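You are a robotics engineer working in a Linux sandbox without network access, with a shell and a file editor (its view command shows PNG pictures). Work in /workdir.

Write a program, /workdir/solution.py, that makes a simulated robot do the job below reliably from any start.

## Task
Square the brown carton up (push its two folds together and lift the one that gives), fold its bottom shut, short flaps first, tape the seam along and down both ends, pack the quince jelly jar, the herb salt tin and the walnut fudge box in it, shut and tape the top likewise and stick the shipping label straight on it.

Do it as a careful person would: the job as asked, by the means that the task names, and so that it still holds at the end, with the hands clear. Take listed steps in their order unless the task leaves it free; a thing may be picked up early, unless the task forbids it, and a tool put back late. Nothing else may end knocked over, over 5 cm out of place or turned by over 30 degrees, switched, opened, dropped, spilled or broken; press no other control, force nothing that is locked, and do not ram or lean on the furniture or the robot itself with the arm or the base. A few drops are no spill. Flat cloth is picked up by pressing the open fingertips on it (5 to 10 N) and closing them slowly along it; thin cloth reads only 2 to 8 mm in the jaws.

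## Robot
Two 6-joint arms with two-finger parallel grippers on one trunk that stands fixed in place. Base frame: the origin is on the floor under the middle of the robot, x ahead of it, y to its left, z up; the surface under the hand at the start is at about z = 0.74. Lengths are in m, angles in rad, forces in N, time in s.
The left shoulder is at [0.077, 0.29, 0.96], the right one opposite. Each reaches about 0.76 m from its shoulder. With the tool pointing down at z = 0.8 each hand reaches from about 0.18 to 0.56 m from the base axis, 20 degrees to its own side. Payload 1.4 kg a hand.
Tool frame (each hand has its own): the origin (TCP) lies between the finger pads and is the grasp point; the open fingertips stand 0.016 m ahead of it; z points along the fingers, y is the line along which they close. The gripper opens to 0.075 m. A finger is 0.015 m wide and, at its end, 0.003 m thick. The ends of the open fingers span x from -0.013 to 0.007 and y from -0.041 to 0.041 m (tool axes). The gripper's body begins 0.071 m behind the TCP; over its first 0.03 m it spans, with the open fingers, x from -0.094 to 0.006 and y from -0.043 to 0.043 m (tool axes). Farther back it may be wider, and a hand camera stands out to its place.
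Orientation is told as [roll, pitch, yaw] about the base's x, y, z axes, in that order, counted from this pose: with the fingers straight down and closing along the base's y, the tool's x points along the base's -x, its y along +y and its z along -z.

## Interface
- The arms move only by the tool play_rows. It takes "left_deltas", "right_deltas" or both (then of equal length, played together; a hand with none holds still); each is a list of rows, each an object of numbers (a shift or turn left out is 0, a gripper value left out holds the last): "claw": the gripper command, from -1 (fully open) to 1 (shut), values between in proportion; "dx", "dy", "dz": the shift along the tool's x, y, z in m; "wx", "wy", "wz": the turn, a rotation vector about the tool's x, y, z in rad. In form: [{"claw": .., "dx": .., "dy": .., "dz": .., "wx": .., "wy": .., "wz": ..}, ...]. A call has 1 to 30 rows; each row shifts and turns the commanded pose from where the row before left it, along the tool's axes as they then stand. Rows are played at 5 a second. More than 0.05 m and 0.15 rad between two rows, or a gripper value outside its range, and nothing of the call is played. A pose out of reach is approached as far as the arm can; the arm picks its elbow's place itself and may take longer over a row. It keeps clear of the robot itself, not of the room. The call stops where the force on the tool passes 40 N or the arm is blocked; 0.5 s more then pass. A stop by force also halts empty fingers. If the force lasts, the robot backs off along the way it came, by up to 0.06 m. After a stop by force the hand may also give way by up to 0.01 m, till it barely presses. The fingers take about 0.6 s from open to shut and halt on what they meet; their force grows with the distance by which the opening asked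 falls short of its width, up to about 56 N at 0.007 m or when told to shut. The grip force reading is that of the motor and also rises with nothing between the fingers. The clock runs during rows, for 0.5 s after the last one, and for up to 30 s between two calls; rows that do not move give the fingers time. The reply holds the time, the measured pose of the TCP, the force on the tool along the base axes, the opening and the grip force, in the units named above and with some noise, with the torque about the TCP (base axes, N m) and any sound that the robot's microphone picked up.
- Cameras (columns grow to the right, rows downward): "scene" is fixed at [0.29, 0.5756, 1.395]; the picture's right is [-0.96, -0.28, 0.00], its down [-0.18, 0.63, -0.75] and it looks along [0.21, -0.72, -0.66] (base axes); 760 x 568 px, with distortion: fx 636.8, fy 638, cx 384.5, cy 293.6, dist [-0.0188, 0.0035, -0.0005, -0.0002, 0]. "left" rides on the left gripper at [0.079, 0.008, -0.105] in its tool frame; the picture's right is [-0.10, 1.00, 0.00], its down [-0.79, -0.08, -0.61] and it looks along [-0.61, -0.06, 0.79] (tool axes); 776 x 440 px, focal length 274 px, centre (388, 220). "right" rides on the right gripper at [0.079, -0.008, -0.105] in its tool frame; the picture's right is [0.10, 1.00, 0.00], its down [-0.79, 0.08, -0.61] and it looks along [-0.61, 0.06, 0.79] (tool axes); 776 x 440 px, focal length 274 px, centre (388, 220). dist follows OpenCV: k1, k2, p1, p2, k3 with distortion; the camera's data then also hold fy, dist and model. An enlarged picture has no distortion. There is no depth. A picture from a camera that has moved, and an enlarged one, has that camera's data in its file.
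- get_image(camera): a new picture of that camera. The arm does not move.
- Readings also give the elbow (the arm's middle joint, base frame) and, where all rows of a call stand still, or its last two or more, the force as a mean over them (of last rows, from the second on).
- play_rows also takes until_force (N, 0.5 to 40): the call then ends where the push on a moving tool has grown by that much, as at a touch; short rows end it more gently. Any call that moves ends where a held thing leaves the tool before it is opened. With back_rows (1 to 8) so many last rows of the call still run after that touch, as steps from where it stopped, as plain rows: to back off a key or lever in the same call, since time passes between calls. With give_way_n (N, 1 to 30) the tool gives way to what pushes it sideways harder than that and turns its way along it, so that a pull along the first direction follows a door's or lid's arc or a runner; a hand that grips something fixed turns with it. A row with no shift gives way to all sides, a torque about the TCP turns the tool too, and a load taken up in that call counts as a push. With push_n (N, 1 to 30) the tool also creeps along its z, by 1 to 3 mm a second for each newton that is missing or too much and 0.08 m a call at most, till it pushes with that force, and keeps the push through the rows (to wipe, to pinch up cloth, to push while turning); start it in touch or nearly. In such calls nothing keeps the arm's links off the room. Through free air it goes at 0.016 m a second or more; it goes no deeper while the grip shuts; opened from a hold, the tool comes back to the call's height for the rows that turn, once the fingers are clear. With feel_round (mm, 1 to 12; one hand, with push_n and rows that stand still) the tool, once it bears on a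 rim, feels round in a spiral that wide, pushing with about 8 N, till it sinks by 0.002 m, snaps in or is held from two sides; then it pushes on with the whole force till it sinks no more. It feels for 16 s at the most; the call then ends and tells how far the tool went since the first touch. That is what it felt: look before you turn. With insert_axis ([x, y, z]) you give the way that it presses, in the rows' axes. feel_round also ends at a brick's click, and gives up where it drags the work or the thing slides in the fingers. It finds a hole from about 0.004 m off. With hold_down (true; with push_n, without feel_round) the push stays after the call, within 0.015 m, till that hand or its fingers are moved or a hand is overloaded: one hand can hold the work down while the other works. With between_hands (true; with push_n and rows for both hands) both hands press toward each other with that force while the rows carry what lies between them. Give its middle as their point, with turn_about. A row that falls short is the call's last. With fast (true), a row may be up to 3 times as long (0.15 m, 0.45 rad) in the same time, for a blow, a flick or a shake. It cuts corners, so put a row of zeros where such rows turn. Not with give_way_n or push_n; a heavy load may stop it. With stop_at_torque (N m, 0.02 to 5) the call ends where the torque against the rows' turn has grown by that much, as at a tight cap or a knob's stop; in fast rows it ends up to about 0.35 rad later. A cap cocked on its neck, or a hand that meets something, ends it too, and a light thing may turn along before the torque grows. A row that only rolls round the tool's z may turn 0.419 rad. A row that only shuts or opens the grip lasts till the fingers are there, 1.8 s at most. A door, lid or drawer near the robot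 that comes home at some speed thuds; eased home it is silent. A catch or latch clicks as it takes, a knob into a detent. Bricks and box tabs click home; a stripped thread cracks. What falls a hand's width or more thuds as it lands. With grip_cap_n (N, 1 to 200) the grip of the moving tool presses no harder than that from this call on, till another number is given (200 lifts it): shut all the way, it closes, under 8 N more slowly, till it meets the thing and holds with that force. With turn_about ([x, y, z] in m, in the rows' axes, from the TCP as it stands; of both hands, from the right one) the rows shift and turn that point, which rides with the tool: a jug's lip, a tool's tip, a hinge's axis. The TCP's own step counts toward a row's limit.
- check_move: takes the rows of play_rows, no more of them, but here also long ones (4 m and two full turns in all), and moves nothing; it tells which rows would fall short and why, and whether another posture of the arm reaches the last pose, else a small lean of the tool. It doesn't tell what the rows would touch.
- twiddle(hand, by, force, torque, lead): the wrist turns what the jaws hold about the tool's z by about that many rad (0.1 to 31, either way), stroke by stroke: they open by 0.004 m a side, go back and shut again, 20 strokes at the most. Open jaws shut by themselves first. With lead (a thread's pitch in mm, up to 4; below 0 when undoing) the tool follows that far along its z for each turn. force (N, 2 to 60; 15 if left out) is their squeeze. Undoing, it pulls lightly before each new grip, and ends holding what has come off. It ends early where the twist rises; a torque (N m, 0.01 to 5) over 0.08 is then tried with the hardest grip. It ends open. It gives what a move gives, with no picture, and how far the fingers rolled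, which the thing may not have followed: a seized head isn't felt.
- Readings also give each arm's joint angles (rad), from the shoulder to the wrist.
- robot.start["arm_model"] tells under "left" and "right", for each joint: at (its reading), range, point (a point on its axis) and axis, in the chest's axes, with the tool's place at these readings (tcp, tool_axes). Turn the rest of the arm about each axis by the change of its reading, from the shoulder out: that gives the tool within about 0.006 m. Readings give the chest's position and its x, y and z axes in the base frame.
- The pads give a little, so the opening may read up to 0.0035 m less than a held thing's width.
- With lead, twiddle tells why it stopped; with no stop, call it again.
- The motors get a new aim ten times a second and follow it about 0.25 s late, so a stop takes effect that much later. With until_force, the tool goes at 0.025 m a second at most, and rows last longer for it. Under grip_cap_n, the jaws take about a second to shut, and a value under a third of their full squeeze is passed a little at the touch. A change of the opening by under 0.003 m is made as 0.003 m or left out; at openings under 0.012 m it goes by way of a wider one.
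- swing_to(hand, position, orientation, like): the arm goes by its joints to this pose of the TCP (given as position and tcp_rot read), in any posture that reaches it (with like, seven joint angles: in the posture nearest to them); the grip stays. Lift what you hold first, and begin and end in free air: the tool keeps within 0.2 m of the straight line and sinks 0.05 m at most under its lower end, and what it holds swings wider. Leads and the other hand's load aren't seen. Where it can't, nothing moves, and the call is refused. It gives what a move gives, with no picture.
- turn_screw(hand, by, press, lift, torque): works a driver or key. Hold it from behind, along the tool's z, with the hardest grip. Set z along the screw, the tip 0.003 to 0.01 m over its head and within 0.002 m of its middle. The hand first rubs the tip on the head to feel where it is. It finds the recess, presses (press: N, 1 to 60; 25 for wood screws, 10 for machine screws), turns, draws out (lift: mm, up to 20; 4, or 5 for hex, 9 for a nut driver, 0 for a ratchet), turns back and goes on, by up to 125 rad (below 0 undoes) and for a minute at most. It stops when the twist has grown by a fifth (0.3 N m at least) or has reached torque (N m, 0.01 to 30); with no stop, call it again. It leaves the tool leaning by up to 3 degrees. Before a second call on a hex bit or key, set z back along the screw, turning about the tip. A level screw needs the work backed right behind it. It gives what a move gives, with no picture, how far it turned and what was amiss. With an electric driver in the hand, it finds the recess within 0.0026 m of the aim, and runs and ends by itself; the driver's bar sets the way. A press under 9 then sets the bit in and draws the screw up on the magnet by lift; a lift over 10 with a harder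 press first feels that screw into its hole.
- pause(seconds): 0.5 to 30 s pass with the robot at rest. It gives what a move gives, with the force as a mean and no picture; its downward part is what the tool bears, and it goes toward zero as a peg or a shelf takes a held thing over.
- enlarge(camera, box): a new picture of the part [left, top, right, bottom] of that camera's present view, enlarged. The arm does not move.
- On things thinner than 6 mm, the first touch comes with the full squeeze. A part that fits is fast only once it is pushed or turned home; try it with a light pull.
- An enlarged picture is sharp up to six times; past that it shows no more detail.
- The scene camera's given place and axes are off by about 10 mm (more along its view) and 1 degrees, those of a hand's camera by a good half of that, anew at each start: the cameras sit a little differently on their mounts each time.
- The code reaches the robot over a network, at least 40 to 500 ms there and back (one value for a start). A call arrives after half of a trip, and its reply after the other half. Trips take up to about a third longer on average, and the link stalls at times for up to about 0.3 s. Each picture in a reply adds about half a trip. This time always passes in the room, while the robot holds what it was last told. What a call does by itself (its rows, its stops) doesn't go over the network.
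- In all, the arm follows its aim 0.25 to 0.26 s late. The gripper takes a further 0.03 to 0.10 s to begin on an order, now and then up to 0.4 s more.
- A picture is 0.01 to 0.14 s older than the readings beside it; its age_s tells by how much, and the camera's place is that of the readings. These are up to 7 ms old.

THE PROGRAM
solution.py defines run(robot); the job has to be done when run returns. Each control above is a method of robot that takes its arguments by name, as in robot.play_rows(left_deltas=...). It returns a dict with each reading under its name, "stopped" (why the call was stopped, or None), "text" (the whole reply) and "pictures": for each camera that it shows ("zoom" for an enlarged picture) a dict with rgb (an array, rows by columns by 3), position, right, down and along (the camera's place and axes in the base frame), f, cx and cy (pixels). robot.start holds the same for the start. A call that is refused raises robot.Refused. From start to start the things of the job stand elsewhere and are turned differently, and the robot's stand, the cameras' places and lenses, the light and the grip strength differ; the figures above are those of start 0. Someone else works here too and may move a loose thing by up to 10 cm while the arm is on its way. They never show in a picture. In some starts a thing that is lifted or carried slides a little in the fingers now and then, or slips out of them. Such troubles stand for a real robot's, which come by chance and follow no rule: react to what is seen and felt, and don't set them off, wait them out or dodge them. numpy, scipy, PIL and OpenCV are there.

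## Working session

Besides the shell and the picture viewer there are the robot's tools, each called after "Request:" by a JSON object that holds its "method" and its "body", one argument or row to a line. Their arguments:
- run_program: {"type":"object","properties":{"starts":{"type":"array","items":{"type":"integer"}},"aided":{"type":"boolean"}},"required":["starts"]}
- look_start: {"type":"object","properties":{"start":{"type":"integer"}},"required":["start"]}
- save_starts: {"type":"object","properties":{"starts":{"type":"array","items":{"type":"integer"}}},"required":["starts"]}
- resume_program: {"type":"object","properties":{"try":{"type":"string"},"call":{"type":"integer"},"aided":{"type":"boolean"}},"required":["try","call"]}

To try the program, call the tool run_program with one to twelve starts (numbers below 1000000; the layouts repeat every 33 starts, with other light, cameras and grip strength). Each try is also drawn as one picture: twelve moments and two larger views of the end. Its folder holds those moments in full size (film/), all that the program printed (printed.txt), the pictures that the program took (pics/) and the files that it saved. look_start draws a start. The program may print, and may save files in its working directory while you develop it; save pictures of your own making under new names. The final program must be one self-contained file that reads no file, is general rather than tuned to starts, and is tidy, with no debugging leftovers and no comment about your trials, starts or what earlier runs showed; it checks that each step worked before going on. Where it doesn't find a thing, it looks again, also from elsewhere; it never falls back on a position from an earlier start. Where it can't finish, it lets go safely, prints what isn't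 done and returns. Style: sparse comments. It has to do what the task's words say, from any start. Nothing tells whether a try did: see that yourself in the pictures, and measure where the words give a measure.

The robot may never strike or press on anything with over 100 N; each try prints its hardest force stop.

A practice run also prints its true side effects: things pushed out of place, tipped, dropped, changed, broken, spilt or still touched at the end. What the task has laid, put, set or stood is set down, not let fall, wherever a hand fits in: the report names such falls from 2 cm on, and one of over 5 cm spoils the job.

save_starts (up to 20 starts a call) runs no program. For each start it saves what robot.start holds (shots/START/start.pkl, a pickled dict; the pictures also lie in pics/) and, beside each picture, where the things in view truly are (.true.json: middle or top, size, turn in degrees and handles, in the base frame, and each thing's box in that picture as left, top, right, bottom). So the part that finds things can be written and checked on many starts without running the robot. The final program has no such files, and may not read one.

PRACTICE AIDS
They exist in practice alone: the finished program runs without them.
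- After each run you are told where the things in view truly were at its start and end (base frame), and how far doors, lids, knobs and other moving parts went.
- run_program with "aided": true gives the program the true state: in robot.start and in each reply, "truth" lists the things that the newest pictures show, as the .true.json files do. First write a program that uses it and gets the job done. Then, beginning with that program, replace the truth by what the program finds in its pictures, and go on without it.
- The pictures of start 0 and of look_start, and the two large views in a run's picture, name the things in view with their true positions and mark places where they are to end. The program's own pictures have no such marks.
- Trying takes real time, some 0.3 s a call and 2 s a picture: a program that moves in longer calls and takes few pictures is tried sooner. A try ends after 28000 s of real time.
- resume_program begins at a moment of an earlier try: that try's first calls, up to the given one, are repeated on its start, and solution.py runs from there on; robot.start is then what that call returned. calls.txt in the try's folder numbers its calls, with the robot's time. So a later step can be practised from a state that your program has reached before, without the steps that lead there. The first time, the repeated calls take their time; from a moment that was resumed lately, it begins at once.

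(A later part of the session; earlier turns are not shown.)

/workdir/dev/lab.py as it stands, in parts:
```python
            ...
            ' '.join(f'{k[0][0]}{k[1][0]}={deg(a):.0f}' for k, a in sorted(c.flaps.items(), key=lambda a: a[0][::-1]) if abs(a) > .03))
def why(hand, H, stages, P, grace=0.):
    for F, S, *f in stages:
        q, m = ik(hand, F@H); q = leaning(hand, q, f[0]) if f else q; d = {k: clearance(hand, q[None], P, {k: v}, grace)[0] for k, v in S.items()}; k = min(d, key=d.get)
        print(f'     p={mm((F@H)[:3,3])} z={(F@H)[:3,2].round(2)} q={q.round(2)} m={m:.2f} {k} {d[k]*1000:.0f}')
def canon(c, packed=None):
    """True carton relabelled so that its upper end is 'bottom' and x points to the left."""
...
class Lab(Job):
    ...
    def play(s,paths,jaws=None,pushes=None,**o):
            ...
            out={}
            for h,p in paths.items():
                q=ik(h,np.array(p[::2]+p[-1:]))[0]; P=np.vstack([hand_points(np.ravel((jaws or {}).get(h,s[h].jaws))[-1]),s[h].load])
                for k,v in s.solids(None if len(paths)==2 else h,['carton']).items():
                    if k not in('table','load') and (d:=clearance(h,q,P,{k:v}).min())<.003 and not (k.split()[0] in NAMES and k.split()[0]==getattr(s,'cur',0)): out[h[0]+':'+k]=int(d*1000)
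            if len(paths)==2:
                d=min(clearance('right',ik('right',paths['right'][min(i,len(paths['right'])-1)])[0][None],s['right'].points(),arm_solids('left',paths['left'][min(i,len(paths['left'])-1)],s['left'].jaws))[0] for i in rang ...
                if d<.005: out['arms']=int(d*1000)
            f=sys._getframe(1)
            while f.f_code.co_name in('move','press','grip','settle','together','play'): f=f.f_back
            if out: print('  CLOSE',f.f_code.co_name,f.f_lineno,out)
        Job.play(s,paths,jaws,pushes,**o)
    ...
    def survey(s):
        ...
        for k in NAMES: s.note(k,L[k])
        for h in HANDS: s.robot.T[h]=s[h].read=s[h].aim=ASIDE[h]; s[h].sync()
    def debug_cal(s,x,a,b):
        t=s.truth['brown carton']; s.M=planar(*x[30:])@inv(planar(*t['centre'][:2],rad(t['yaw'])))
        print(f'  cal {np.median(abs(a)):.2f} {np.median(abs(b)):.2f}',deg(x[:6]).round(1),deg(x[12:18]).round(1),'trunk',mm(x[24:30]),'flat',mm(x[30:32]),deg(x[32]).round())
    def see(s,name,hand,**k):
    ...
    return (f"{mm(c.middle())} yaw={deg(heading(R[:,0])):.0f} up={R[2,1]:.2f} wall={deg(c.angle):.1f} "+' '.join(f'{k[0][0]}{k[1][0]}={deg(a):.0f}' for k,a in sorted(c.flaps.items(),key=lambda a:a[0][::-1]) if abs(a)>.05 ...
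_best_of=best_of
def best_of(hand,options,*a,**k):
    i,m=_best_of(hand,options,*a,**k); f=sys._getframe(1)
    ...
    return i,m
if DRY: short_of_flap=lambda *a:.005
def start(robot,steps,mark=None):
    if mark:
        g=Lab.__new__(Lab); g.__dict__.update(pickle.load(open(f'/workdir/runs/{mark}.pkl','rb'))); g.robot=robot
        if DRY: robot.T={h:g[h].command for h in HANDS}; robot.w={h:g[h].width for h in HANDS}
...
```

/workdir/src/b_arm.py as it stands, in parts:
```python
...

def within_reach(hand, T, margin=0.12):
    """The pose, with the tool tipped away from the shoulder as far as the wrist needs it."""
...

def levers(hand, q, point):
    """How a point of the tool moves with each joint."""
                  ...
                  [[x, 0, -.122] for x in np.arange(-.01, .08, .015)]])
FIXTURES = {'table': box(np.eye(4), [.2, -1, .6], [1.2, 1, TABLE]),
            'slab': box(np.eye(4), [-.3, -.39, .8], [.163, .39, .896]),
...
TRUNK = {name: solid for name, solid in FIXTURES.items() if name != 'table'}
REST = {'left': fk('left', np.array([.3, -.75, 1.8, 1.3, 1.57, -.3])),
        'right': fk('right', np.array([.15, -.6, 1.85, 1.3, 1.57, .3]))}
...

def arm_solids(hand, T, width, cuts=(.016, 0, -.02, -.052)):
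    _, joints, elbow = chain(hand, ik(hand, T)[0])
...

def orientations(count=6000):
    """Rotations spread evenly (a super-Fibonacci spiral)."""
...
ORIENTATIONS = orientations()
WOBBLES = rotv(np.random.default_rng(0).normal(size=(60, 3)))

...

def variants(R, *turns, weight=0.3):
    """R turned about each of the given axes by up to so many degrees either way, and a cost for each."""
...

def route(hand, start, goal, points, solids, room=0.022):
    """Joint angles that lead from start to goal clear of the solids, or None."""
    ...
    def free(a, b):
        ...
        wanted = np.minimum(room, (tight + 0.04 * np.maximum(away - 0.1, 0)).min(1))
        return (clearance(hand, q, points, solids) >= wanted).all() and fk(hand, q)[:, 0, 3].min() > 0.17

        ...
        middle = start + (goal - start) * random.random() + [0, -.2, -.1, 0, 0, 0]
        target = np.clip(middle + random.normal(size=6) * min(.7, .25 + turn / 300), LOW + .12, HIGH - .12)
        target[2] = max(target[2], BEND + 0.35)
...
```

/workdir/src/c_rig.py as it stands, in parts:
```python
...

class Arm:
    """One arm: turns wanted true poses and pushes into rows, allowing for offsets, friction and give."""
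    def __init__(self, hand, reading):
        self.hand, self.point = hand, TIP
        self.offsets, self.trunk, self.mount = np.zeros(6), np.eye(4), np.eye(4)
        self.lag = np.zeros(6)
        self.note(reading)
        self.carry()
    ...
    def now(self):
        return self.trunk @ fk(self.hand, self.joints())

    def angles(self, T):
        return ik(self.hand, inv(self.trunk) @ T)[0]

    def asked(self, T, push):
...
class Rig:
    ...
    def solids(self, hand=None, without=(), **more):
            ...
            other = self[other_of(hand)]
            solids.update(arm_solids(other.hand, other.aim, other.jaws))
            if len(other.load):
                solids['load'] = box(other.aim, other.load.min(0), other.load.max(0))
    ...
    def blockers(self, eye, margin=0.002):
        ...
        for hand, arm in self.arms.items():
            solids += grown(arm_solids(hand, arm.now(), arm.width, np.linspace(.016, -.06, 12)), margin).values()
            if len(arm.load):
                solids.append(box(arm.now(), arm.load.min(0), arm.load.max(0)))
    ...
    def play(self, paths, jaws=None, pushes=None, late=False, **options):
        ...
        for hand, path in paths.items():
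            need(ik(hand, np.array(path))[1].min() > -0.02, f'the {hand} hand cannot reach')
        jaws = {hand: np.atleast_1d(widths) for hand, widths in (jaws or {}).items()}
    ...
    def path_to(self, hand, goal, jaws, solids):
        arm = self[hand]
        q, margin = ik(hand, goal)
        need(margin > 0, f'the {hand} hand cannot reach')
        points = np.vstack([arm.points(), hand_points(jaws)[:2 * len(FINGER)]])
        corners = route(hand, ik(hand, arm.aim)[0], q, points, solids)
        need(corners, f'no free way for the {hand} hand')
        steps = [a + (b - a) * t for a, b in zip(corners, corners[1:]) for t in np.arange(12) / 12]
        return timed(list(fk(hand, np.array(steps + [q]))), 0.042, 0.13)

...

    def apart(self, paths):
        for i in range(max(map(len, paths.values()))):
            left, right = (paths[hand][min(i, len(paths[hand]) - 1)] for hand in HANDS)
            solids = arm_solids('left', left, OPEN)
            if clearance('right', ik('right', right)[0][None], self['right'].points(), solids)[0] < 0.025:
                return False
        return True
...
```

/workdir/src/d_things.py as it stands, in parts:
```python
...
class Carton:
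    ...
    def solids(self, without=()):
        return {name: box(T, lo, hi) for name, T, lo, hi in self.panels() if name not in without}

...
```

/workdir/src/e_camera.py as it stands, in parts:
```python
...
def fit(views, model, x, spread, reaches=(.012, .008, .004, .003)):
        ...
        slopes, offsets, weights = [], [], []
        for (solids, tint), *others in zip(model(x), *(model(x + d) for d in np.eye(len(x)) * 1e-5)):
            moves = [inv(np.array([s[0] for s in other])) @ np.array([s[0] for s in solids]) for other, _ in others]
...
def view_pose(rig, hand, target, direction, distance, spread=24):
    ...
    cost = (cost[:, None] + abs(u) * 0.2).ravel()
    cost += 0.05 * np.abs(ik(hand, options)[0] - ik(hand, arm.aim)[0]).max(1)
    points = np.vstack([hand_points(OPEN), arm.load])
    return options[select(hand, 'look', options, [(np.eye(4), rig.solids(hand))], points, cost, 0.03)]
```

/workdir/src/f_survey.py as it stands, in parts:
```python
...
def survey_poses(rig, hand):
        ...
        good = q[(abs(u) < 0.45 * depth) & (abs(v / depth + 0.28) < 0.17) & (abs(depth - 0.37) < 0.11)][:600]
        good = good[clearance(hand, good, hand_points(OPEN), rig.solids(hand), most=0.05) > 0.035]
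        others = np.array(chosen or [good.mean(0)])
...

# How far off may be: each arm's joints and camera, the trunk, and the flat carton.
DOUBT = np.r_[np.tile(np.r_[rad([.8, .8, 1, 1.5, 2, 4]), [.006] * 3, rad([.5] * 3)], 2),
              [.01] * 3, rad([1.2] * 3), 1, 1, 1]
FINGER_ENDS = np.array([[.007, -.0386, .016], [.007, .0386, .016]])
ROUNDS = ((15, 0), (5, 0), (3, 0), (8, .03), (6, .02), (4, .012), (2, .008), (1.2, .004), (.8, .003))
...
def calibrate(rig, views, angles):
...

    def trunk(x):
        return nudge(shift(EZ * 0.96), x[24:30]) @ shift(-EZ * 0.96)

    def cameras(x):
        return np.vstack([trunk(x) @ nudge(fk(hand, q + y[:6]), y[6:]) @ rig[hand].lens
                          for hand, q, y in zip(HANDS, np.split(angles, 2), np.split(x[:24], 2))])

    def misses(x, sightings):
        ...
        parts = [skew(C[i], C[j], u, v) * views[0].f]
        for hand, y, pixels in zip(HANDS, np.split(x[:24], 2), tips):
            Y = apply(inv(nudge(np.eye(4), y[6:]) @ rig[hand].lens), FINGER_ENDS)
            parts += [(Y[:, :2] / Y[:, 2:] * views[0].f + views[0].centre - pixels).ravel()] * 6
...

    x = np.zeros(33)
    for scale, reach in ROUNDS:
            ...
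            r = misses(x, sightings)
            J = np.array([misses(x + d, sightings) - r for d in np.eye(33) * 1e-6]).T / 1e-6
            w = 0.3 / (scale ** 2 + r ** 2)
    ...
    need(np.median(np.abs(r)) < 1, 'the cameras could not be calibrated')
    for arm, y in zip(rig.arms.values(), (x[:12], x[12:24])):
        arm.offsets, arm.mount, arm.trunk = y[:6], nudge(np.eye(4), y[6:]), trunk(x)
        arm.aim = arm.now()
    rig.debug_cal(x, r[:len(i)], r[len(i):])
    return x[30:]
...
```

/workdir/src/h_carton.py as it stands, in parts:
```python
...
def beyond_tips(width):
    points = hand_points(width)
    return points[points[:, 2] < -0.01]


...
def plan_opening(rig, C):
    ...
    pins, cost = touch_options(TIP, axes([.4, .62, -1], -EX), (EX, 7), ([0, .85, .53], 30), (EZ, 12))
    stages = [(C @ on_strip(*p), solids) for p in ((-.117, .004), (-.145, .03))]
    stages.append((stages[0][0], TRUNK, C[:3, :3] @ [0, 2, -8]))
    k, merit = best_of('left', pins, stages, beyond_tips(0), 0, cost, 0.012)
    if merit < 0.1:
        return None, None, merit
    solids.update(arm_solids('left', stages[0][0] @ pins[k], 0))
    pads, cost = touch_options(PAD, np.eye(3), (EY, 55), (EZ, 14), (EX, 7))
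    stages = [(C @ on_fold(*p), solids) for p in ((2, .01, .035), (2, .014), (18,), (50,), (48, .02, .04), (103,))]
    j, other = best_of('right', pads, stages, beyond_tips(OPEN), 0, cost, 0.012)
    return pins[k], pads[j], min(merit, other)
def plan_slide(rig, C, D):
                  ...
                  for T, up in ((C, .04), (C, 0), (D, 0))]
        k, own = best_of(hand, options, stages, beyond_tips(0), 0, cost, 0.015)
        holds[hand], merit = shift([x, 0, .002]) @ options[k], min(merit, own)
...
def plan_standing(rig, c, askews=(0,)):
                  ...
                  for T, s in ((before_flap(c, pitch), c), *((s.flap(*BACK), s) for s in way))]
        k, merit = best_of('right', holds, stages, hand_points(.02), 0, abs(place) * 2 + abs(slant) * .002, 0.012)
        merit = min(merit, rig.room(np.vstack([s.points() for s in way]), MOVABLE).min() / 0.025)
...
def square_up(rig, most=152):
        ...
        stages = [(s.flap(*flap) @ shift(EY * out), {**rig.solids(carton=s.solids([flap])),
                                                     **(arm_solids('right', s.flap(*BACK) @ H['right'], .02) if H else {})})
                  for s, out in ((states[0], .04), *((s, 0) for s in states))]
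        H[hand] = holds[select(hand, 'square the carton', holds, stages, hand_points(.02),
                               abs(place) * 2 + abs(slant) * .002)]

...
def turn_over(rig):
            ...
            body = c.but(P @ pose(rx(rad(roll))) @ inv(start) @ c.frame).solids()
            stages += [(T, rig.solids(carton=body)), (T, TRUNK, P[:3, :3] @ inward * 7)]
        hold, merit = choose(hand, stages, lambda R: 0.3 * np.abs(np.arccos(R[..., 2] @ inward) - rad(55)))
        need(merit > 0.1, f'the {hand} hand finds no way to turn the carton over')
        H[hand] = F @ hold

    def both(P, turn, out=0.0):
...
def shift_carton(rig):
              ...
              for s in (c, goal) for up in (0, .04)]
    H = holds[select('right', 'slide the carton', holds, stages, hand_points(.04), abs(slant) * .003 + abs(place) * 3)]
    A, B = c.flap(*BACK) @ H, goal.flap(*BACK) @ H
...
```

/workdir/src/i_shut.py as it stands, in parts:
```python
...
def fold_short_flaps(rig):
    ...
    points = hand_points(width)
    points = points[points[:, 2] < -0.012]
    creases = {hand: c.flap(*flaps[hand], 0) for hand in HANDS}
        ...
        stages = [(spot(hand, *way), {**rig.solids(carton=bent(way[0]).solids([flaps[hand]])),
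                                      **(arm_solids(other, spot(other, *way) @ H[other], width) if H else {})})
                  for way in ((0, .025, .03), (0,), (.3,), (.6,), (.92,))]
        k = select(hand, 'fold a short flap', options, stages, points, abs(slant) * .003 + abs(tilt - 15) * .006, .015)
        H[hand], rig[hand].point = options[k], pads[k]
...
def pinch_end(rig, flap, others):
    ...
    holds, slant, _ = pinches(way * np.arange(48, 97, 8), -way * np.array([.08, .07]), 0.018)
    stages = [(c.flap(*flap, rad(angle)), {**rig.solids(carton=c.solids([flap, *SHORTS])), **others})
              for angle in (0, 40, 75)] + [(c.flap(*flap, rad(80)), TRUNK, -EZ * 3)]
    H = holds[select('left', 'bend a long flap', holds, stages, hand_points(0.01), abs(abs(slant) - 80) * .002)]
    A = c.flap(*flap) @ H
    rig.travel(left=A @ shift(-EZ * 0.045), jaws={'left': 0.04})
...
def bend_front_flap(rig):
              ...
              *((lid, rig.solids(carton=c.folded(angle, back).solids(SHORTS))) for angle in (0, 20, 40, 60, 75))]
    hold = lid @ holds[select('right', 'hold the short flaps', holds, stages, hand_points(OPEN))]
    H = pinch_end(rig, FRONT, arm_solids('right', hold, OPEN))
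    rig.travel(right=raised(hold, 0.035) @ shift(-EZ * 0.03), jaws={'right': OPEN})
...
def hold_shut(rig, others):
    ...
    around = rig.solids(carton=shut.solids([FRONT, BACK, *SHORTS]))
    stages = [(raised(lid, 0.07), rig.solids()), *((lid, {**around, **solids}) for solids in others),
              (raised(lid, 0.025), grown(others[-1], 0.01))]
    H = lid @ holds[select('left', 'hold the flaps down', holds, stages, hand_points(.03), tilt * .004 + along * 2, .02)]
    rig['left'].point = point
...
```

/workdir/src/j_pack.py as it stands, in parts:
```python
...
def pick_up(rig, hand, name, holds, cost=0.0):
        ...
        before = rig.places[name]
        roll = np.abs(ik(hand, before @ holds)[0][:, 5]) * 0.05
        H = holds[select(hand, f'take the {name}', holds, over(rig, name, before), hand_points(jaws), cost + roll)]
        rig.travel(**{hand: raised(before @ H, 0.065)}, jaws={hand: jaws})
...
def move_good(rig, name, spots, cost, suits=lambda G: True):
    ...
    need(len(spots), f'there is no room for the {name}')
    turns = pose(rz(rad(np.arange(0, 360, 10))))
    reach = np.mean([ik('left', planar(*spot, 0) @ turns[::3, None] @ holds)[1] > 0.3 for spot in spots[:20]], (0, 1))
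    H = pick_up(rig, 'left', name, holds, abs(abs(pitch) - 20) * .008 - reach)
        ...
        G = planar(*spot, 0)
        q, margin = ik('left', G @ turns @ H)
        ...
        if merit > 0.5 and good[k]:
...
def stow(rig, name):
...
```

```bash
cd /workdir; cat > tmp/e4.py <<'E'
import re
from ed import *
B='src/b_arm.py'
cut(B,'def within_reach(','def levers(','')
cut(B,"FIXTURES = {","REST = {","""SLAB = box(np.eye(4), [-.3, -.39, .8], [.163, .39, .896])
# The robot refuses a commanded pose that meets its own body; solids called 'told' are held against that pose.
FIXTURES = {'table': box(np.eye(4), [.2, -1, .6], [1.2, 1, TABLE]), 'slab': SLAB, 'told slab': SLAB,
            **{f'told {hand} base': cylinder(shift(base_of(hand)), .065, -.07, .05) for hand in HANDS}}
""")
cut(B,'def arm_solids(','def orientations(','''def arm_solids(hand, q, width, footing=np.eye(4), cuts=(.016, 0, -.02, -.052)):
    T, joints, elbow = chain(hand, q)
    T, joints, elbow = footing @ T, apply(footing, joints), apply(footing, elbow)
    solids = [*(rod(a, b, .042) for a, b in [*zip(joints, joints[1:]), elbow]),
              box(T, [-.095, -.042, -.086], [.007, .042, cuts[-1]]), box(T, [-.015, -.019, -.132], [.099, .019, -.11]),
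              cylinder(T @ shift([-.044, 0, 0]), .03, -.2, -.08)]
    for z0, z1 in zip(cuts, cuts[1:]):
        x, thick = (np.interp(-max(z1, z0 - 0.017), -SECTIONS[:, 0], SECTIONS[:, k]) for k in (1, 2))
        solids += [box(T, [x, s * width / 2, z0], [.007, s * (width / 2 + thick), z1]) for s in (-1, 1)]
    return {f'{hand} arm {k}': solid for k, solid in enumerate(solids)}


def told(solids):
    return {'told ' + name: solid for name, solid in solids.items()}


''')
s=open(B).read()
var=s[s.index('def variants('):s.index('def route(')]
route=s[s.index('def route('):]
route=route.replace("def route(hand, start","def route(arm, start").replace("clearance(hand, ","arm.clearance(").replace("fk(hand, q)[:, 0, 3]","arm.tool(q)[:, 0, 3]").replace("LOW + .12, HIGH - .12","arm.low + .12, arm.high - .12")
cut(B,'def best_of(',None,var+'''class Limb:
    """Plans for one arm. Its links stand off the motors' angles by the offsets, and its base by the footing."""

    def __init__(self, hand):
        self.hand = hand
        self.adjust(np.zeros(6), np.eye(4))

    def adjust(self, offsets, footing):
        self.offsets, self.footing = offsets, footing
        self.low, self.high = LOW + np.maximum(offsets, 0), HIGH + np.minimum(offsets, 0)

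    def tool(self, q):
        return self.footing @ fk(self.hand, q)

    def solve(self, T):
        """The links' angles, and how far they and the motors stay from their limits."""
        q, margin = ik(self.hand, inv(self.footing) @ T)
        return q, np.minimum(margin, np.minimum(q - self.low, self.high - q).min(-1))

    def angles(self, T):
        return self.solve(T)[0]

    def within_reach(self, T, margin=0.12):
        """The pose, with the tool tipped away from the shoulder as far as the wrist needs it."""
        across = unit(np.cross(T[:3, 3] - base_of(self.hand), EZ))
        tipped = pose(rotv(rad(np.arange(0, 60, 2.0))[:, None] * across) @ T[:3, :3], T[:3, 3])
        return tipped[np.argmax(np.minimum(self.solve(tipped)[1], margin))]

    def solids(self, T, width, push=0 * EZ):
        """The arm with its tool at T, as it stands and as it is told to."""
        q = self.angles(T)
        return {**arm_solids(self.hand, q, width, self.footing),
                **told(arm_solids(self.hand, leaning(self.hand, q, push) - self.offsets, width))}

    def clearance(self, q, points, solids, grace=0.0, most=0.03, lean=0.0):
        """Least distance of the arm and of the tool's points from the solids, for each row of q."""
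        spans = (np.linspace(.55, 1, 4), [1], np.linspace(.16, 1, 6), [.5, 1], [1])
        radius = np.linalg.norm(points - points.mean(0), axis=1).max()
        least = np.full(len(q), most)
        for angles, footing, as_told in ((q, self.footing, False), (q + lean - self.offsets, np.eye(4), True)):
            T, joints, elbow = chain(self.hand, angles)
            links = [a + (b - a) * t for a, b, span in zip(joints, joints[1:], spans) for t in span]
            T, links = footing @ T, apply(footing, np.stack([*elbow, *links], 1))
            middle = apply(T, points.mean(0))
            for name, solid in solids.items():
                if name.startswith('told') == as_told:
                    if name != f'told {self.hand} base':
                        least = np.minimum(least, distance(solid, links).min(1) - .042)
                    near = np.flatnonzero(distance(solid, middle) < radius + least)
                    if len(near):
                        least[near] = np.minimum(least[near], (distance(solid, apply(T[near], points)) + grace).min(1))
        return least

    def best_of(self, options, stages, points, cost=0.0, room=0.012, grace=0.0):
        """The best way to hold the tool, and its merit (1 at best).

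        stages: (frame, solids[, push]); the tool stands at frame @ option in each.
        """
        q, margin = self.solve(np.array([stage[0] for stage in stages])[:, None] @ options)
        lean = np.zeros(q.shape)
        for k, stage in enumerate(stages):
            if len(stage) > 2:
                lean[k] = leaning(self.hand, q[k], stage[2]) - q[k]
                margin[k] = np.minimum(margin[k], self.solve(self.tool(q[k] + lean[k]))[1] + 0.15)
        reach = np.minimum(margin.min(0) / 0.3, 1)
        reach[np.abs(np.diff(q, axis=0)).max((0, 2), initial=0) > 2.5] = -1
        cost = np.broadcast_to(cost, reach.shape)
        order = np.argsort(cost - reach)
        best = (-np.inf, 0, -9.0)
        for part in np.array_split(order, 1 + len(order) // 24):
            merit = reach[part].copy()
            for k, (_, solids, *_) in enumerate(stages):
                alive = np.flatnonzero((merit - cost[part] > best[0]) & (merit > 0))
                if len(alive):
                    free = self.clearance(q[k, part[alive]], points, solids, grace, room, lean[k, part[alive]])
                    merit[alive] = np.minimum(merit[alive], free / room)
            k = np.argmax(merit - cost[part])
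            if merit[k] - cost[part[k]] > best[0]:
                best = (merit[k] - cost[part[k]], part[k], merit[k])
        return best[1], best[2]

    def select(self, what, options, stages, points, cost=0.0, room=0.012):
        k, merit = self.best_of(options, stages, points, cost, room)
        need(merit > 0.1, f'the {self.hand} hand finds no way to {what}')
        return k

    def choose(self, what, stages, cost):
        """The best way to touch the origins of the stages' frames with the shut fingertips."""
        points, options = hand_points(0), ORIENTATIONS
        grace = np.maximum(0, 0.02 - 0.4 * np.linalg.norm(points - TIP, axis=1))
        for spread in (0.1, 0.04, None):
            options = options[cost(options) < 1]
            holds = pose(options, -options @ TIP)
            k, merit = self.best_of(holds, stages, points, cost(options), 0.02, grace)
            if spread:
                options = options[k] @ rotv(np.r_[np.zeros((1, 3)), WOBBLES * spread])
        need(merit > 0.1, f'the {self.hand} hand finds no way to {what}')
        return holds[k]


'''+route)
edit(B,("WOBBLES = rotv(np.random.default_rng(0).normal(size=(60, 3)))","WOBBLES = np.random.default_rng(0).normal(size=(60, 3))"))
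C='src/c_rig.py'
edit(C,('class Arm:','class Arm(Limb):'),
("""        self.hand, self.point = hand, TIP
        self.offsets, self.trunk, self.mount = np.zeros(6), np.eye(4), np.eye(4)
        self.lag = np.zeros(6)
""","""        super().__init__(hand)
        self.point, self.mount, self.lag = TIP, np.eye(4), np.zeros(6)
"""),
("""        return self.trunk @ fk(self.hand, self.joints())

    def angles(self, T):
        return ik(self.hand, inv(self.trunk) @ T)[0]
""","""        return self.tool(self.joints())
"""),
("""            solids.update(arm_solids(other.hand, other.aim, other.jaws))
""","""            solids.update(arm_solids(other.hand, other.angles(other.aim), other.jaws, other.footing))
            solids.update(told(arm_solids(other.hand, ik(other.hand, other.command)[0], other.jaws)))
"""),
("""            solids += grown(arm_solids(hand, arm.now(), arm.width, np.linspace(.016, -.06, 12)), margin).values()
""","""            body = arm_solids(hand, arm.joints(), arm.width, arm.footing, np.linspace(.016, -.06, 12))
            solids += grown(body, margin).values()
"""),
("need(ik(hand, np.array(path))[1].min()","need(self[hand].solve(np.array(path))[1].min()"),
("q, margin = ik(hand, goal)","q, margin = arm.solve(goal)"),
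("route(hand, ik(hand, arm.aim)[0], q,","route(arm, arm.angles(arm.aim), q,"),
("list(fk(hand, np.array(steps + [q])))","list(arm.tool(np.array(steps + [q])))"),
("""            left, right = (paths[hand][min(i, len(paths[hand]) - 1)] for hand in HANDS)
            solids = arm_solids('left', left, OPEN)
            if clearance('right', ik('right', right)[0][None], self['right'].points(), solids)[0] < 0.025:
""","""            left, right = (paths[hand][min(i, len(paths[hand]) - 1)] for hand in HANDS)
            if arm.clearance(arm.angles(right)[None], arm.points(), self['left'].solids(left, OPEN))[0] < 0.025:
"""),("    def apart(self, paths):\n","    def apart(self, paths):\n        arm = self['right']\n"))
edit('src/e_camera.py',("ik(hand, options)[0] - ik(hand, arm.aim)[0]","arm.angles(options) - arm.angles(arm.aim)"),("select(hand, 'look'","arm.select('look'"))
F='src/f_survey.py'
edit(F,("clearance(hand, good, ","rig[hand].clearance(good, "),
("""# How far off may be: each arm's joints and camera, the trunk, and the flat carton.
DOUBT = np.r_[np.tile(np.r_[rad([.8, .8, 1, 1.5, 2, 4]), [.006] * 3, rad([.5] * 3)], 2),
              [.01] * 3, rad([1.2] * 3), 1, 1, 1]
""","""# How far off may be: each arm's joints, its camera and its tool in a plain posture, then the flat carton.
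DOUBT = np.r_[np.tile(np.r_[rad([.4, .8, .7, 4, 2, 4]), .006, .006, .009, rad([.6] * 3), .006, .006, .004,
                            rad([.8, .8, .1])], 2), 1, 1, 1]
PLAIN = np.array([0, .23, 1.58, 1.33, 1.57, 0])
"""),
("""    def trunk(x):
        return nudge(shift(EZ * 0.96), x[24:30]) @ shift(-EZ * 0.96)

    def cameras(x):
        return np.vstack([trunk(x) @ nudge(fk(hand, q + y[:6]), y[6:]) @ rig[hand].lens
                          for hand, q, y in zip(HANDS, np.split(angles, 2), np.split(x[:24], 2))])
""","""    def footing(hand, y):
        return nudge(shift(fk(hand, PLAIN)[:3, 3]), y[12:]) @ shift(-fk(hand, PLAIN + y[:6])[:3, 3])

    def cameras(x):
        return np.vstack([footing(hand, y) @ nudge(fk(hand, q + y[:6]), y[6:12]) @ rig[hand].lens
                          for hand, q, y in zip(HANDS, np.split(angles, 2), np.split(x[:-3], 2))])
"""),
("zip(HANDS, np.split(x[:24], 2), tips):\n            Y = apply(inv(nudge(np.eye(4), y[6:]) @","zip(HANDS, np.split(x[:-3], 2), tips):\n            Y = apply(inv(nudge(np.eye(4), y[6:12]) @"),
("x = np.zeros(33)","x = np.zeros(len(DOUBT))"),("np.eye(33)","np.eye(len(x))"),
("""    for arm, y in zip(rig.arms.values(), (x[:12], x[12:24])):
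        arm.offsets, arm.mount, arm.trunk = y[:6], nudge(np.eye(4), y[6:]), trunk(x)
        arm.aim = arm.now()
""","""    for (hand, arm), y in zip(rig.arms.items(), np.split(x[:-3], 2)):
        arm.adjust(y[:6], footing(hand, y))
        arm.mount, arm.aim = nudge(np.eye(4), y[6:12]), arm.now()
"""))
s=open(F).read().replace('x[30:]','x[-3:]'); open(F,'w').write(s)
H='src/h_carton.py'
edit(H,("""    stages = [(C @ on_strip(*p), solids) for p in ((-.117, .004), (-.145, .03))]
    stages.append((stages[0][0], TRUNK, C[:3, :3] @ [0, 2, -8]))
    k, merit = best_of('left', pins, stages, beyond_tips(0), 0, cost, 0.012)
""","""    strip, push = C @ on_strip(-.117, .004), C[:3, :3] @ [0, 2, -8]
    k, merit = rig['left'].best_of(pins, [(strip, solids, push), (C @ on_strip(-.145, .03), solids)], beyond_tips(0), cost)
"""),
("arm_solids('left', stages[0][0] @ pins[k], 0)","rig['left'].solids(strip @ pins[k], 0, push)"),
("best_of('right', pads, stages, beyond_tips(OPEN), 0, cost, 0.012)","rig['right'].best_of(pads, stages, beyond_tips(OPEN), cost)"),
("best_of(hand, options, stages, beyond_tips(0), 0, cost, 0.015)","rig[hand].best_of(options, stages, beyond_tips(0), cost, 0.015)"),
("best_of('right', holds, stages, hand_points(.02), 0, abs(place) * 2 + abs(slant) * .002, 0.012)","rig['right'].best_of(holds, stages, hand_points(.02), abs(place) * 2 + abs(slant) * .002)"),
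("arm_solids('right', s.flap(*BACK) @ H['right'], .02)","rig['right'].solids(s.flap(*BACK) @ H['right'], .02)"),
("select(hand, 'square the carton', holds, stages, hand_points(.02),\n                               ","rig[hand].select('square the carton', holds, stages, hand_points(.02),\n                                         "),
("""            stages += [(T, rig.solids(carton=body)), (T, TRUNK, P[:3, :3] @ inward * 7)]
        hold, merit = choose(hand, stages, lambda R: 0.3 * np.abs(np.arccos(R[..., 2] @ inward) - rad(55)))
        need(merit > 0.1, f'the {hand} hand finds no way to turn the carton over')
        H[hand] = F @ hold
""","""            stages.append((T, rig.solids(carton=body), P[:3, :3] @ inward * 7))
        H[hand] = F @ rig[hand].choose('turn the carton over', stages,
                                       lambda R: 0.3 * np.abs(np.arccos(R[..., 2] @ inward) - rad(55)))
"""),
("H = holds[select('right', 'slide the carton', holds, stages, hand_points(.04), abs(slant) * .003 + abs(place) * 3)]",
 "cost = abs(slant) * .003 + abs(place) * 3\n    H = holds[rig['right'].select('slide the carton', holds, stages, hand_points(.04), cost)]"))
I='src/i_shut.py'
edit(I,("arm_solids(other, spot(other, *way) @ H[other], width)","rig[other].solids(spot(other, *way) @ H[other], width)"),
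("k = select(hand, 'fold a short flap', options, stages, points, abs(slant) * .003 + abs(tilt - 15) * .006, .015)","k = rig[hand].select('fold a short flap', options, stages, points, cost, .015)"),
("    points = hand_points(width)\n    points = points[points[:, 2] < -0.012]\n","    points, cost = beyond_tips(width), abs(slant) * .003 + abs(tilt - 15) * .006\n"),
("""    stages = [(c.flap(*flap, rad(angle)), {**rig.solids(carton=c.solids([flap, *SHORTS])), **others})
              for angle in (0, 40, 75)] + [(c.flap(*flap, rad(80)), TRUNK, -EZ * 3)]
    H = holds[select('left', 'bend a long flap', holds, stages, hand_points(0.01), abs(abs(slant) - 80) * .002)]
""","""    solids = {**rig.solids(carton=c.solids([flap, *SHORTS])), **others}
    stages = [(c.flap(*flap, rad(angle)), solids) for angle in (0, 40, 75)] + [(c.flap(*flap, rad(80)), FIXTURES, -EZ * 3)]
    H = holds[rig['left'].select('bend a long flap', holds, stages, hand_points(0.01), abs(abs(slant) - 80) * .002)]
"""),
("select('right', 'hold the short flaps'","rig['right'].select('hold the short flaps'"),
("arm_solids('right', hold, OPEN)","rig['right'].solids(hold, OPEN, -EZ * 4)"),
("""    stages = [(raised(lid, 0.07), rig.solids()), *((lid, {**around, **solids}) for solids in others),""","""    stages = [(raised(lid, 0.07), rig.solids()), *((lid, {**around, **solids}, -EZ * 17) for solids in others),"""),
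("    H = lid @ holds[select('left', 'hold the flaps down', holds, stages, hand_points(.03), tilt * .004 + along * 2, .02)]",
 "    cost = tilt * .004 + along * 2\n    H = lid @ holds[rig['left'].select('hold the flaps down', holds, stages, hand_points(.03), cost, .02)]"))
J='src/j_pack.py'
edit(J,("ik(hand, before @ holds)[0][:, 5]","arm.angles(before @ holds)[:, 5]"),("select(hand, f'take","arm.select(f'take"),
("""    reach = np.mean([ik('left', planar(*spot, 0) @ turns[::3, None] @ holds)[1] > 0.3 for spot in spots[:20]], (0, 1))""",
"""    reach = np.mean([arm.solve(planar(*spot, 0) @ turns[::3, None] @ holds)[1] > 0.3 for spot in spots[:20]], (0, 1))"""),
("    turns = pose(rz(rad(np.arange(0, 360, 10))))","    arm, turns = rig['left'], pose(rz(rad(np.arange(0, 360, 10))))"),
("ik('left', G @ turns @ H)","arm.solve(G @ turns @ H)"),
("best_of('left', turns @ H, over(rig, name, G), hand_points(OPEN), 0, abs(q[:, 5]) * 0.1 + ~good, 0.012)","arm.best_of(turns @ H, over(rig, name, G), hand_points(OPEN), abs(q[:, 5]) * 0.1 + ~good)"),
("best_of('right', holds, over(rig, name, G), hand_points(OPEN), room=0.012)","rig['right'].best_of(holds, over(rig, name, G), hand_points(OPEN))"),
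("within_reach('right', T @ holds[0])","rig['right'].within_reach(T @ holds[0])"))
K='src/k_tape.py'
edit(K,("best_of('right', BACKHAND[None], over(rig, 'gun', G), hand_points(.055))","rig['right'].best_of(BACKHAND[None], over(rig, 'gun', G), hand_points(.055), room=0.02)"),
("best_of('right', FOREHANDS, stages, hand_points(.055), room=.012)","rig['right'].best_of(FOREHANDS, stages, hand_points(.055))"),
("best_of('right', H[None], stages, hand_points(.055), room=.012)","rig['right'].best_of(H[None], stages, hand_points(.055))"),
("""    sweep = gun_sweep(rig, lid, BACKHAND, FAR_HALF[[1, 6, 9, -1]]) + gun_sweep(rig, lid, BACKHAND, FAR_HALF[-1:], True)
    lid = hold_shut(rig, sweep).lid()
""","""    lid = hold_shut(rig, gun_sweep(rig, lid, BACKHAND, FAR_HALF[[1, 6, 9, -1]])).lid()
"""))
cut(K,'def gun_sweep(','def roll_on(','''def gun_sweep(rig, lid, H, legs, margin=0.0):
    """The right arm and the gun as solids at each leg, as they stand and, with a margin, as they are told to."""
    arm, sweep, (width, _, _, weight, centre) = rig['right'], [], GRIPS['gun']
    for *place, along, up, _ in legs:
        G = lid @ gun_at(*place)
        q = arm.angles(G @ H)
        asked = leaning('right', q - arm.offsets, lid[:3, :3] @ [along, 0, up], apply(inv(H), ROLLER))
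        asked = leaning('right', asked, EZ * weight, apply(inv(H), centre))
        sweep.append({**arm_solids('right', q, width, arm.footing), **solids_of('gun', G),
                      **told(grown(arm_solids('right', asked, width), margin))})
    return sweep


''')
cut(K,"    late = NEAR_HALF[[2, 6, 11, 13]]","    rig.press(left=0 * EZ)\n    rig.move(left=raised(arm.aim","""    sweep = gun_sweep(rig, lid, H, NEAR_HALF[:1]) + gun_sweep(rig, lid, H, [*NEAR_HALF[[2, 5, 8, 11, 13]], CUTS[5]], 0.025)
    hold = arm.choose('hold the carton', [(P, {**rig.solids(), **solids}, -EZ * 15) for solids in sweep],
                      lambda R: 0.4 * np.arccos(-R[:, 2, 2]))
""")
L='src/l_label.py'
edit(L,("""    points = hand_points(0.01)
    k = select('left', 'place the label', options, [(T, rig.solids()) for T in (L, L, L, lid, lid)],
               points[points[:, 2] < -0.012], first""","""    k = rig['left'].select('place the label', options, [(T, rig.solids()) for T in (L, L, L, lid, lid)],
                           beyond_tips(0.01), first"""),
("arm_solids('left', low @","left.solids(low @"),("arm_solids('left', raised(T","left.solids(raised(T"),
("""    K, merit = choose('right', stages, lambda R: 0.5 * np.arccos(-R[:, 2, 2]))
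    need(merit > 0.1, 'the right hand finds no way to press the label on')
""","""    K = rig['right'].choose('press the label on', stages, lambda R: 0.5 * np.arccos(-R[:, 2, 2]))
"""))
edit(H,("points[:, 2] < -0.01]","points[:, 2] < -0.012]"))
# lab
D='dev/lab.py'
cut(D,'def why(','def canon(','''def why(arm, H, stages, P, grace=0.):
    for F, S, *f in stages:
        q, m = arm.solve(F@H); lean = leaning(arm.hand, q, f[0])-q if f else 0.; d = {k: arm.clearance(q[None], P, {k: v}, grace, .03, lean)[0] for k, v in S.items()}; k = min(d, key=d.get)
        print(f'     p={mm((F@H)[:3,3])} z={(F@H)[:3,2].round(2)} q={q.round(2)} m={m:.2f} {k} {d[k]*1000:.0f}')
''')
cut(D,'_best_of=best_of','if DRY: short_of_flap','''_best_of=Limb.best_of
def best_of(arm,options,*a,**k):
    i,m=_best_of(arm,options,*a,**k); f=sys._getframe(1)
    if (f.f_code.co_name=='select' or (f.f_code.co_name=='choose' and f.f_locals['spread'] is None)) and m<(.45 if OPT["quiet"] else .5):
        T=a[0][0][0]@(options[i] if np.ndim(options)==3 else options[0,i]); print(f"  low {arm.hand[0]} {f.f_locals['what']}: m={m:.2f} z={T[:3,2].round(2)}")
        if m<OPT.get('why',.2) and np.ndim(options)==3 and not OPT['quiet']: why(arm,options[i],a[0],a[1],a[4] if len(a)>4 else 0.)
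    return i,m
Limb.best_of=best_of
''')
cut(D,"            out={}\n","            f=sys._getframe(1)\n            while f.f_code","""            out={}
            for h,p in paths.items():
                a=s[h]; q=a.angles(np.array(p[::2]+p[-1:])); P=np.vstack([hand_points(np.ravel((jaws or {}).get(h,a.jaws))[-1]),a.load])
                push=np.reshape((pushes or {}).get(h,a.push),(-1,3))[-1]; lean=np.zeros(q.shape); lean[-1]=a.give(q[-1],push)
                for k,v in s.solids(None if len(paths)==2 else h,['carton']).items():
                    if k not in('table','load') and (d:=a.clearance(q,P[:len(P)-len(a.load)*k.startswith('told')],{k:v},lean=lean).min())<.003 and not (k.split()[0] in NAMES and k.split()[0]==getattr(s,'cur',0)): out[h[0]+':'+k]=int(d*1000)
            if len(paths)==2:
                d=min(s['right'].clearance(s['right'].angles(paths['right'][min(i,len(paths['right'])-1)])[None],s['right'].points(),s['left'].solids(paths['left'][min(i,len(paths['left'])-1)],s['left'].jaws))[0] for i in range(0,max(map(len,paths.values())),2))
                if d<.005: out['arms']=int(d*1000)
""")
edit(D,("        for h in HANDS: s.robot.T[h]=s[h].read=s[h].aim=ASIDE[h]; s[h].sync()","""        R=np.random.default_rng(s.robot.n+100*int(os.environ.get('SEED',0)))
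        for h in HANDS:
            if os.environ.get('SEED'):
                o=rad(np.clip(R.normal(size=6)*[.3,.3,.4,4,1.8,3.3],-7.5,7.5)); s[h].adjust(o,shift(fk(h,PLAIN)[:3,3]-fk(h,PLAIN+o)[:3,3]+R.normal(size=3)*.003))
            s.robot.T[h]=s[h].read=ASIDE[h]; s[h].aim=s[h].tool(s[h].joints()); s[h].sync()
        if os.environ.get('SEED'): print('off',*[deg(s[h].offsets[3:5]).round().astype(int) for h in HANDS])"""),
("s.M=planar(*x[30:])@","s.M=planar(*x[-3:])@"),
("deg(x[:6]).round(1),deg(x[12:18]).round(1),'trunk',mm(x[24:30]),'flat',mm(x[30:32]),deg(x[32]).round())","*[f'{deg(y[:6]).round(1)} {mm(y[12:17])}' for y in np.split(x[:-3],2)],'flat',mm(x[-3:-1]),deg(x[-1]).round(),'off',mm(x[-3:-1]-t['centre'][:2]),(deg(x[-1])-t['yaw']).round(1))"),
("def start(robot,steps,mark=None):\n","def start(robot,steps,mark=None):\n    if not DRY: sys.stdout=open('log.txt','w',buffering=1)\n"))
edit('tmp/f.sh',('printed.txt |','log.txt |'))
E
cd tmp; python - <<'E'
import os; os.chdir('/workdir'); import sys; sys.path.insert(0,'tmp'); exec(open('tmp/e4.py').read())
E
cd ..; cat solution.py; bash tmp/dry.sh 3 30
cat > tmp/c6.py <<'E'
from c1 import *
for run in sys.argv[1:]:
    g,views,angles,T=survey(run); t=pickle.load(open(f'tmp/c4_{run}.pkl','rb'))['T']['brown carton']
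    g.debug_cal=lambda x,a,b:print(run,f'cal {np.median(abs(a)):.2f} {np.median(abs(b)):.2f}',*[f'{deg(y[:6]).round(1)} {mm(y[12:17])}' for y in np.split(x[:-3],2)],'off',mm(x[-3:-1]-t['centre'][:2]),(deg(x[-1])-t['yaw']).round(1))
    calibrate(g,views,angles)
E
python tmp/c6.py 082_start1 082_start8 082_start9 082_start11 082_start4 082_start6
```

```text
import sys; sys.path.insert(0,'/workdir/dev')
from lab import *
def run(robot):
    start(robot,range(11))
  File "/workdir/solution.py", line 4, in run
    start(robot,range(11))
    ~~~~~^^^^^^^^^^^^^^^^^
  File "/workdir/dev/lab.py", line 180, in start
    else: STEPS[k][1](g); g.mark(f's{k}')
          ~~~~~~~~~~~^^^
  File "/workdir/src/m_job.py", line 219, in <lambda>
    ('lay the tape gun ready', lambda rig: persist(rig, stage_gun)),
                                           ~~~~~~~^^^^^^^^^^^^^^^^
  File "/workdir/src/m_job.py", line 147, in persist
    action(rig)
    ~~~~~~^^^^^
  File "/workdir/src/k_tape.py", line 37, in stage_gun
    busy = np.vstack([busy, apply(flat_goal(rig), [[.3, -.1, 0], [.3, 0, 0], [.26, .12, 0]])])
                                  ~~~~~~~~~^^^^^
  File "/workdir/src/h_carton.py", line 78, in flat_goal
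    merit = min(merit, plan_standing(rig, Carton(D, rad(45)))[0], plan_slide(rig, C, D)[1] if costs[k] else 1)
                       ~~~~~~~~~~~~~^^^^^^^^^^^^^^^^^^^^^^^^^
  File "/workdir/src/h_carton.py", line 206, in plan_standing
    k, merit = rig['right'].best_of(holds, stages, hand_points(.02), abs(place) * 2 + abs(slant) * .002)
               ~~~~~~~~~~~~~~~~~~~~^^^^^^^^^^^^^^^^^^^^^^^^^^^^^^^^^^^^^^^^^^^^^^^^^^^^^^^^^^^^^^^^^^^^^
  File "/workdir/dev/lab.py", line 163, in best_of
    i,m=_best_of(arm,options,*a,**k); f=sys._getframe(1)
        ~~~~~~~~^^^^^^^^^^^^^^^^^^^^
  File "/workdir/src/b_arm.py", line 211, in best_of
    free = self.clearance(q[k, part[alive]], points, solids, grace, room, lean[k, part[alive]])
  File "/workdir/src/b_arm.py", line 182, in clearance
    if name.startswith('told') == as_told:
       ^^^^^^^^^^^^^^^
AttributeError: 'tuple' object has no attribute 'startswith'
082_start1 cal 0.64 0.32 [ 0.2  1.2 -0.7  3.  -0.2  0.6] [  0   1   2  -3 -21] [ 0.2  0.1  0.6 -6.  -0.  -5.4] [  0  -1   6 -16   4] off [-3  0] -0.1
082_start8 cal 0.52 0.26 [ 0.3  1.6 -0.5  1.8  2.  -0.5] [ -1   2   2  -4 -27] [ 0.3  0.2  1.1 -7.9 -0.3  1.4] [ 1 -2  6 -5 -7] off [0 0] 0.4
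082_start9 cal 0.50 0.28 [-0.1  1.7 -0.9 -3.3  1.7 -3.8] [ -2   3   1 -12 -23] [-0.2  0.4  0.2 -4.9 -2.5 -3.3] [  1  -3   6  -9 -11] off [-2 -1] 0.2
082_start11 cal 0.60 0.29 [ 0.   1.3 -0.7  2.   1.3 -2.1] [ -4   0   2  -1 -27] [-0.1 -0.   0.8 -5.7 -2.8 -2.5] [  4   0   5 -10  -4] off [ 1 -1] 0.3
082_start4 cal 0.50 0.26 [ 0.1  1.9 -0.6  0.4 -0.6  1.2] [  2   0   3  -2 -20] [ 0.2 -0.3  1.5 -6.2  0.6 -2.4] [ -2   0   4 -12  -7] off [-5 -1] -0.1
082_start6 cal 0.53 0.28 [-0.   1.2 -0.4  4.4 -1.4 -0.6] [ -1   1   2  -6 -23] [-0.   0.5  0.7 -1.1  0.4 -3.9] [  1  -1   5  -3 -20] off [-1 -1] -0.2
```

```bash
cd /workdir; python - <<'E'
import sys; sys.path.insert(0,'tmp')
from ed import *
edit('src/d_things.py',("return {name: box(T, lo, hi) for name","return {str(name): box(T, lo, hi) for name"))
E
bash tmp/dry.sh 3 30; export SKIP="low l square,low l fold,low r fold,low l bend,gun[ 360 -660]30,low r take the gun"; SEED=1 timeout 500 python tmp/dall.py "range(11)" 0 1 2 3 4 5 6 7 8 9 10 11 12 13 14 15
```

```text
  low l fold a short flap: m=0.21 z=[ 0.08 -0.47 -0.88]
  low r fold a short flap: m=0.31 z=[ 0.34  0.57 -0.75]
  low l fold a short flap: m=0.21 z=[ 0.08 -0.47 -0.88]
  low r fold a short flap: m=0.31 z=[ 0.34  0.57 -0.75]
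  low l bend a long flap: m=0.41 z=[ 0.67 -0.67 -0.31]
  low l bend a long flap: m=0.39 z=[ 0.7  -0.7  -0.17]
  low l bend a long flap: m=0.26 z=[ 0.67 -0.67 -0.31]
dry ok 714.2999999999988
0 (18s,469s): off [ 2 -2] [0 3]; gun[ 360 -660]10; CLOSE pinch_end 64 {'l:told right arm 10': 2}; box[390  20]; jar[390   0]; tin[390   0]; [219 469s] HITCH the left hand finds no way to bend a long flap; EXC ile "/workdir/src/m_job.py", line 152, in persist; rig.debug('HITCH ' + reason); ~~~~~~~~~^^^^^^^^^^^^^^^^^^^; File "/workdir/dev/lab.py", line 138, in debug; if tag.startswith('HITCH'): print(f'[{s.n} {s.t:.0f}
1 (21s,492s): off [ 3 -1] [-7 -1]; gun[ 360 -660]10; jar[490 260]; slide[25  0]0; box[310 -20]; jar[310 -20]; tin[310 -20]; [234 492s] HITCH the left hand finds no way to bend a long flap; EXC ile "/workdir/src/m_job.py", line 152, in persist; rig.debug('HITCH ' + reason); ~~~~~~~~~^^^^^^^^^^^^^^^^^^^; File "/workdir/dev/lab.py", line 138, in debug; if tag.startswith('HITCH'): print(f'[{s.n} {s.t:.0f}s]',tag); assert
2 (27s,745s): off [-4 -1] [-1 -1]; jar[390 200]; slide[25  0]0; box[310 -20]; jar[310 -20]; tin[310 -20]
3 (26s,741s): off [-5  2] [-2  1]; gun[ 360 -660]20; jar[530 180]; slide[25  0]0; CLOSE sweep 258 {'l:tin ': 2}; box[330 -20]; jar[330 -20]; tin[330 -20]
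4 (37s,776s): off [0 0] [0 2]; gun[ 360 -680]0; jar[550 100]; box[370 180]; slide[49  1]-20; box[370   0]; jar[370 -20]; tin[370 -20]
5 (55s,759s): off [0 0] [4 0]; gun[ 400 -660]10; jar[430 260]; slide[23  7]-20; box[430  40]; jar[430  20]; tin[430  20]; CLOSE follow 33 {'arms': 3}; CLOSE follow 33 {'arms': 4}
6 (24s,730s): off [-1  2] [3 1]; gun[ 360 -640]40; jar[430 320]; box[350   0]; jar[350 -20]; tin[350 -20]
7 (41s,102s): off [ 7 -3] [-1 -4]; gun[ 360 -680]10; slide[ 38 -56]10; [45 102s] HITCH the right hand finds no way to fold a short flap; EXC e "/workdir/src/m_job.py", line 152, in persist; rig.debug('HITCH ' + reason); ~~~~~~~~~^^^^^^^^^^^^^^^^^^^; File "/workdir/dev/lab.py", line 138, in debug; if tag.startswith('HITCH'): print(f'[{s.n} {s.t:.0f}s]',tag); assert not DRY,tag; ^^^^^^^; AssertionError: HITCH the right
8 (27s,730s): off [-5  1] [-2  2]; gun[ 380 -620]40; jar[370 340]; box[330 -20]; jar[330 -20]; tin[330 -20]
9 (21s,711s): off [-5  1] [ 0 -1]; gun[ 360 -660]20; box[370   0]; jar[370 -20]; tin[370 -20]
10 (67s,721s): off [ 0 -2] [4 0]; gun[ 380 -660]30; jar[330 220]; slide[63 31]10; jar[310 -20]; tin[310 -20]
11 (74s,757s): off [-3  0] [-4  1]; gun[ 360 -660]10; jar[330 260]; slide[23 37]-20; low l take the box: m=0.20; CLOSE pick_up 26 {'l:jar ': 2}; box[310 -20]; jar[310 -20]; tin[310 -20]
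12 (26s,718s): off [ 1 -2] [-2 -2]; gun[ 360 -660]10; box[350 -20]; jar[350 -20]; tin[350 -20]; CLOSE follow 33 {'arms': 3}
13 (23s,712s): off [-7  2] [3 1]; box[310 -20]; jar[310 -20]; tin[310 -20]
14 (19s,483s): off [4 2] [3 1]; gun[ 360 -660]10; jar[410 260]; box[330 -20]; jar[330 -20]; tin[330 -20]; [228 483s] HITCH the left hand finds no way to bend a long flap; EXC ile "/workdir/src/m_job.py", line 152, in persist; rig.debug('HITCH ' + reason); ~~~~~~~~~^^^^^^^^^^^^^^^^^^^; File "/workdir/dev/lab.py", line 138, in debug; if tag.startswith('HITCH'): print(f'[{s.n} {s.t:.0f}s]',tag); assert not DRY,tag; ^^^^
15 (23s,774s): off [4 0] [-7  0]; gun[ 360 -660]10; box[370 180]; jar[550 240]; box[330 -20]; jar[330 -20]; tin[330 -20]; CLOSE bend 73 {'l:told slab': 2}
```

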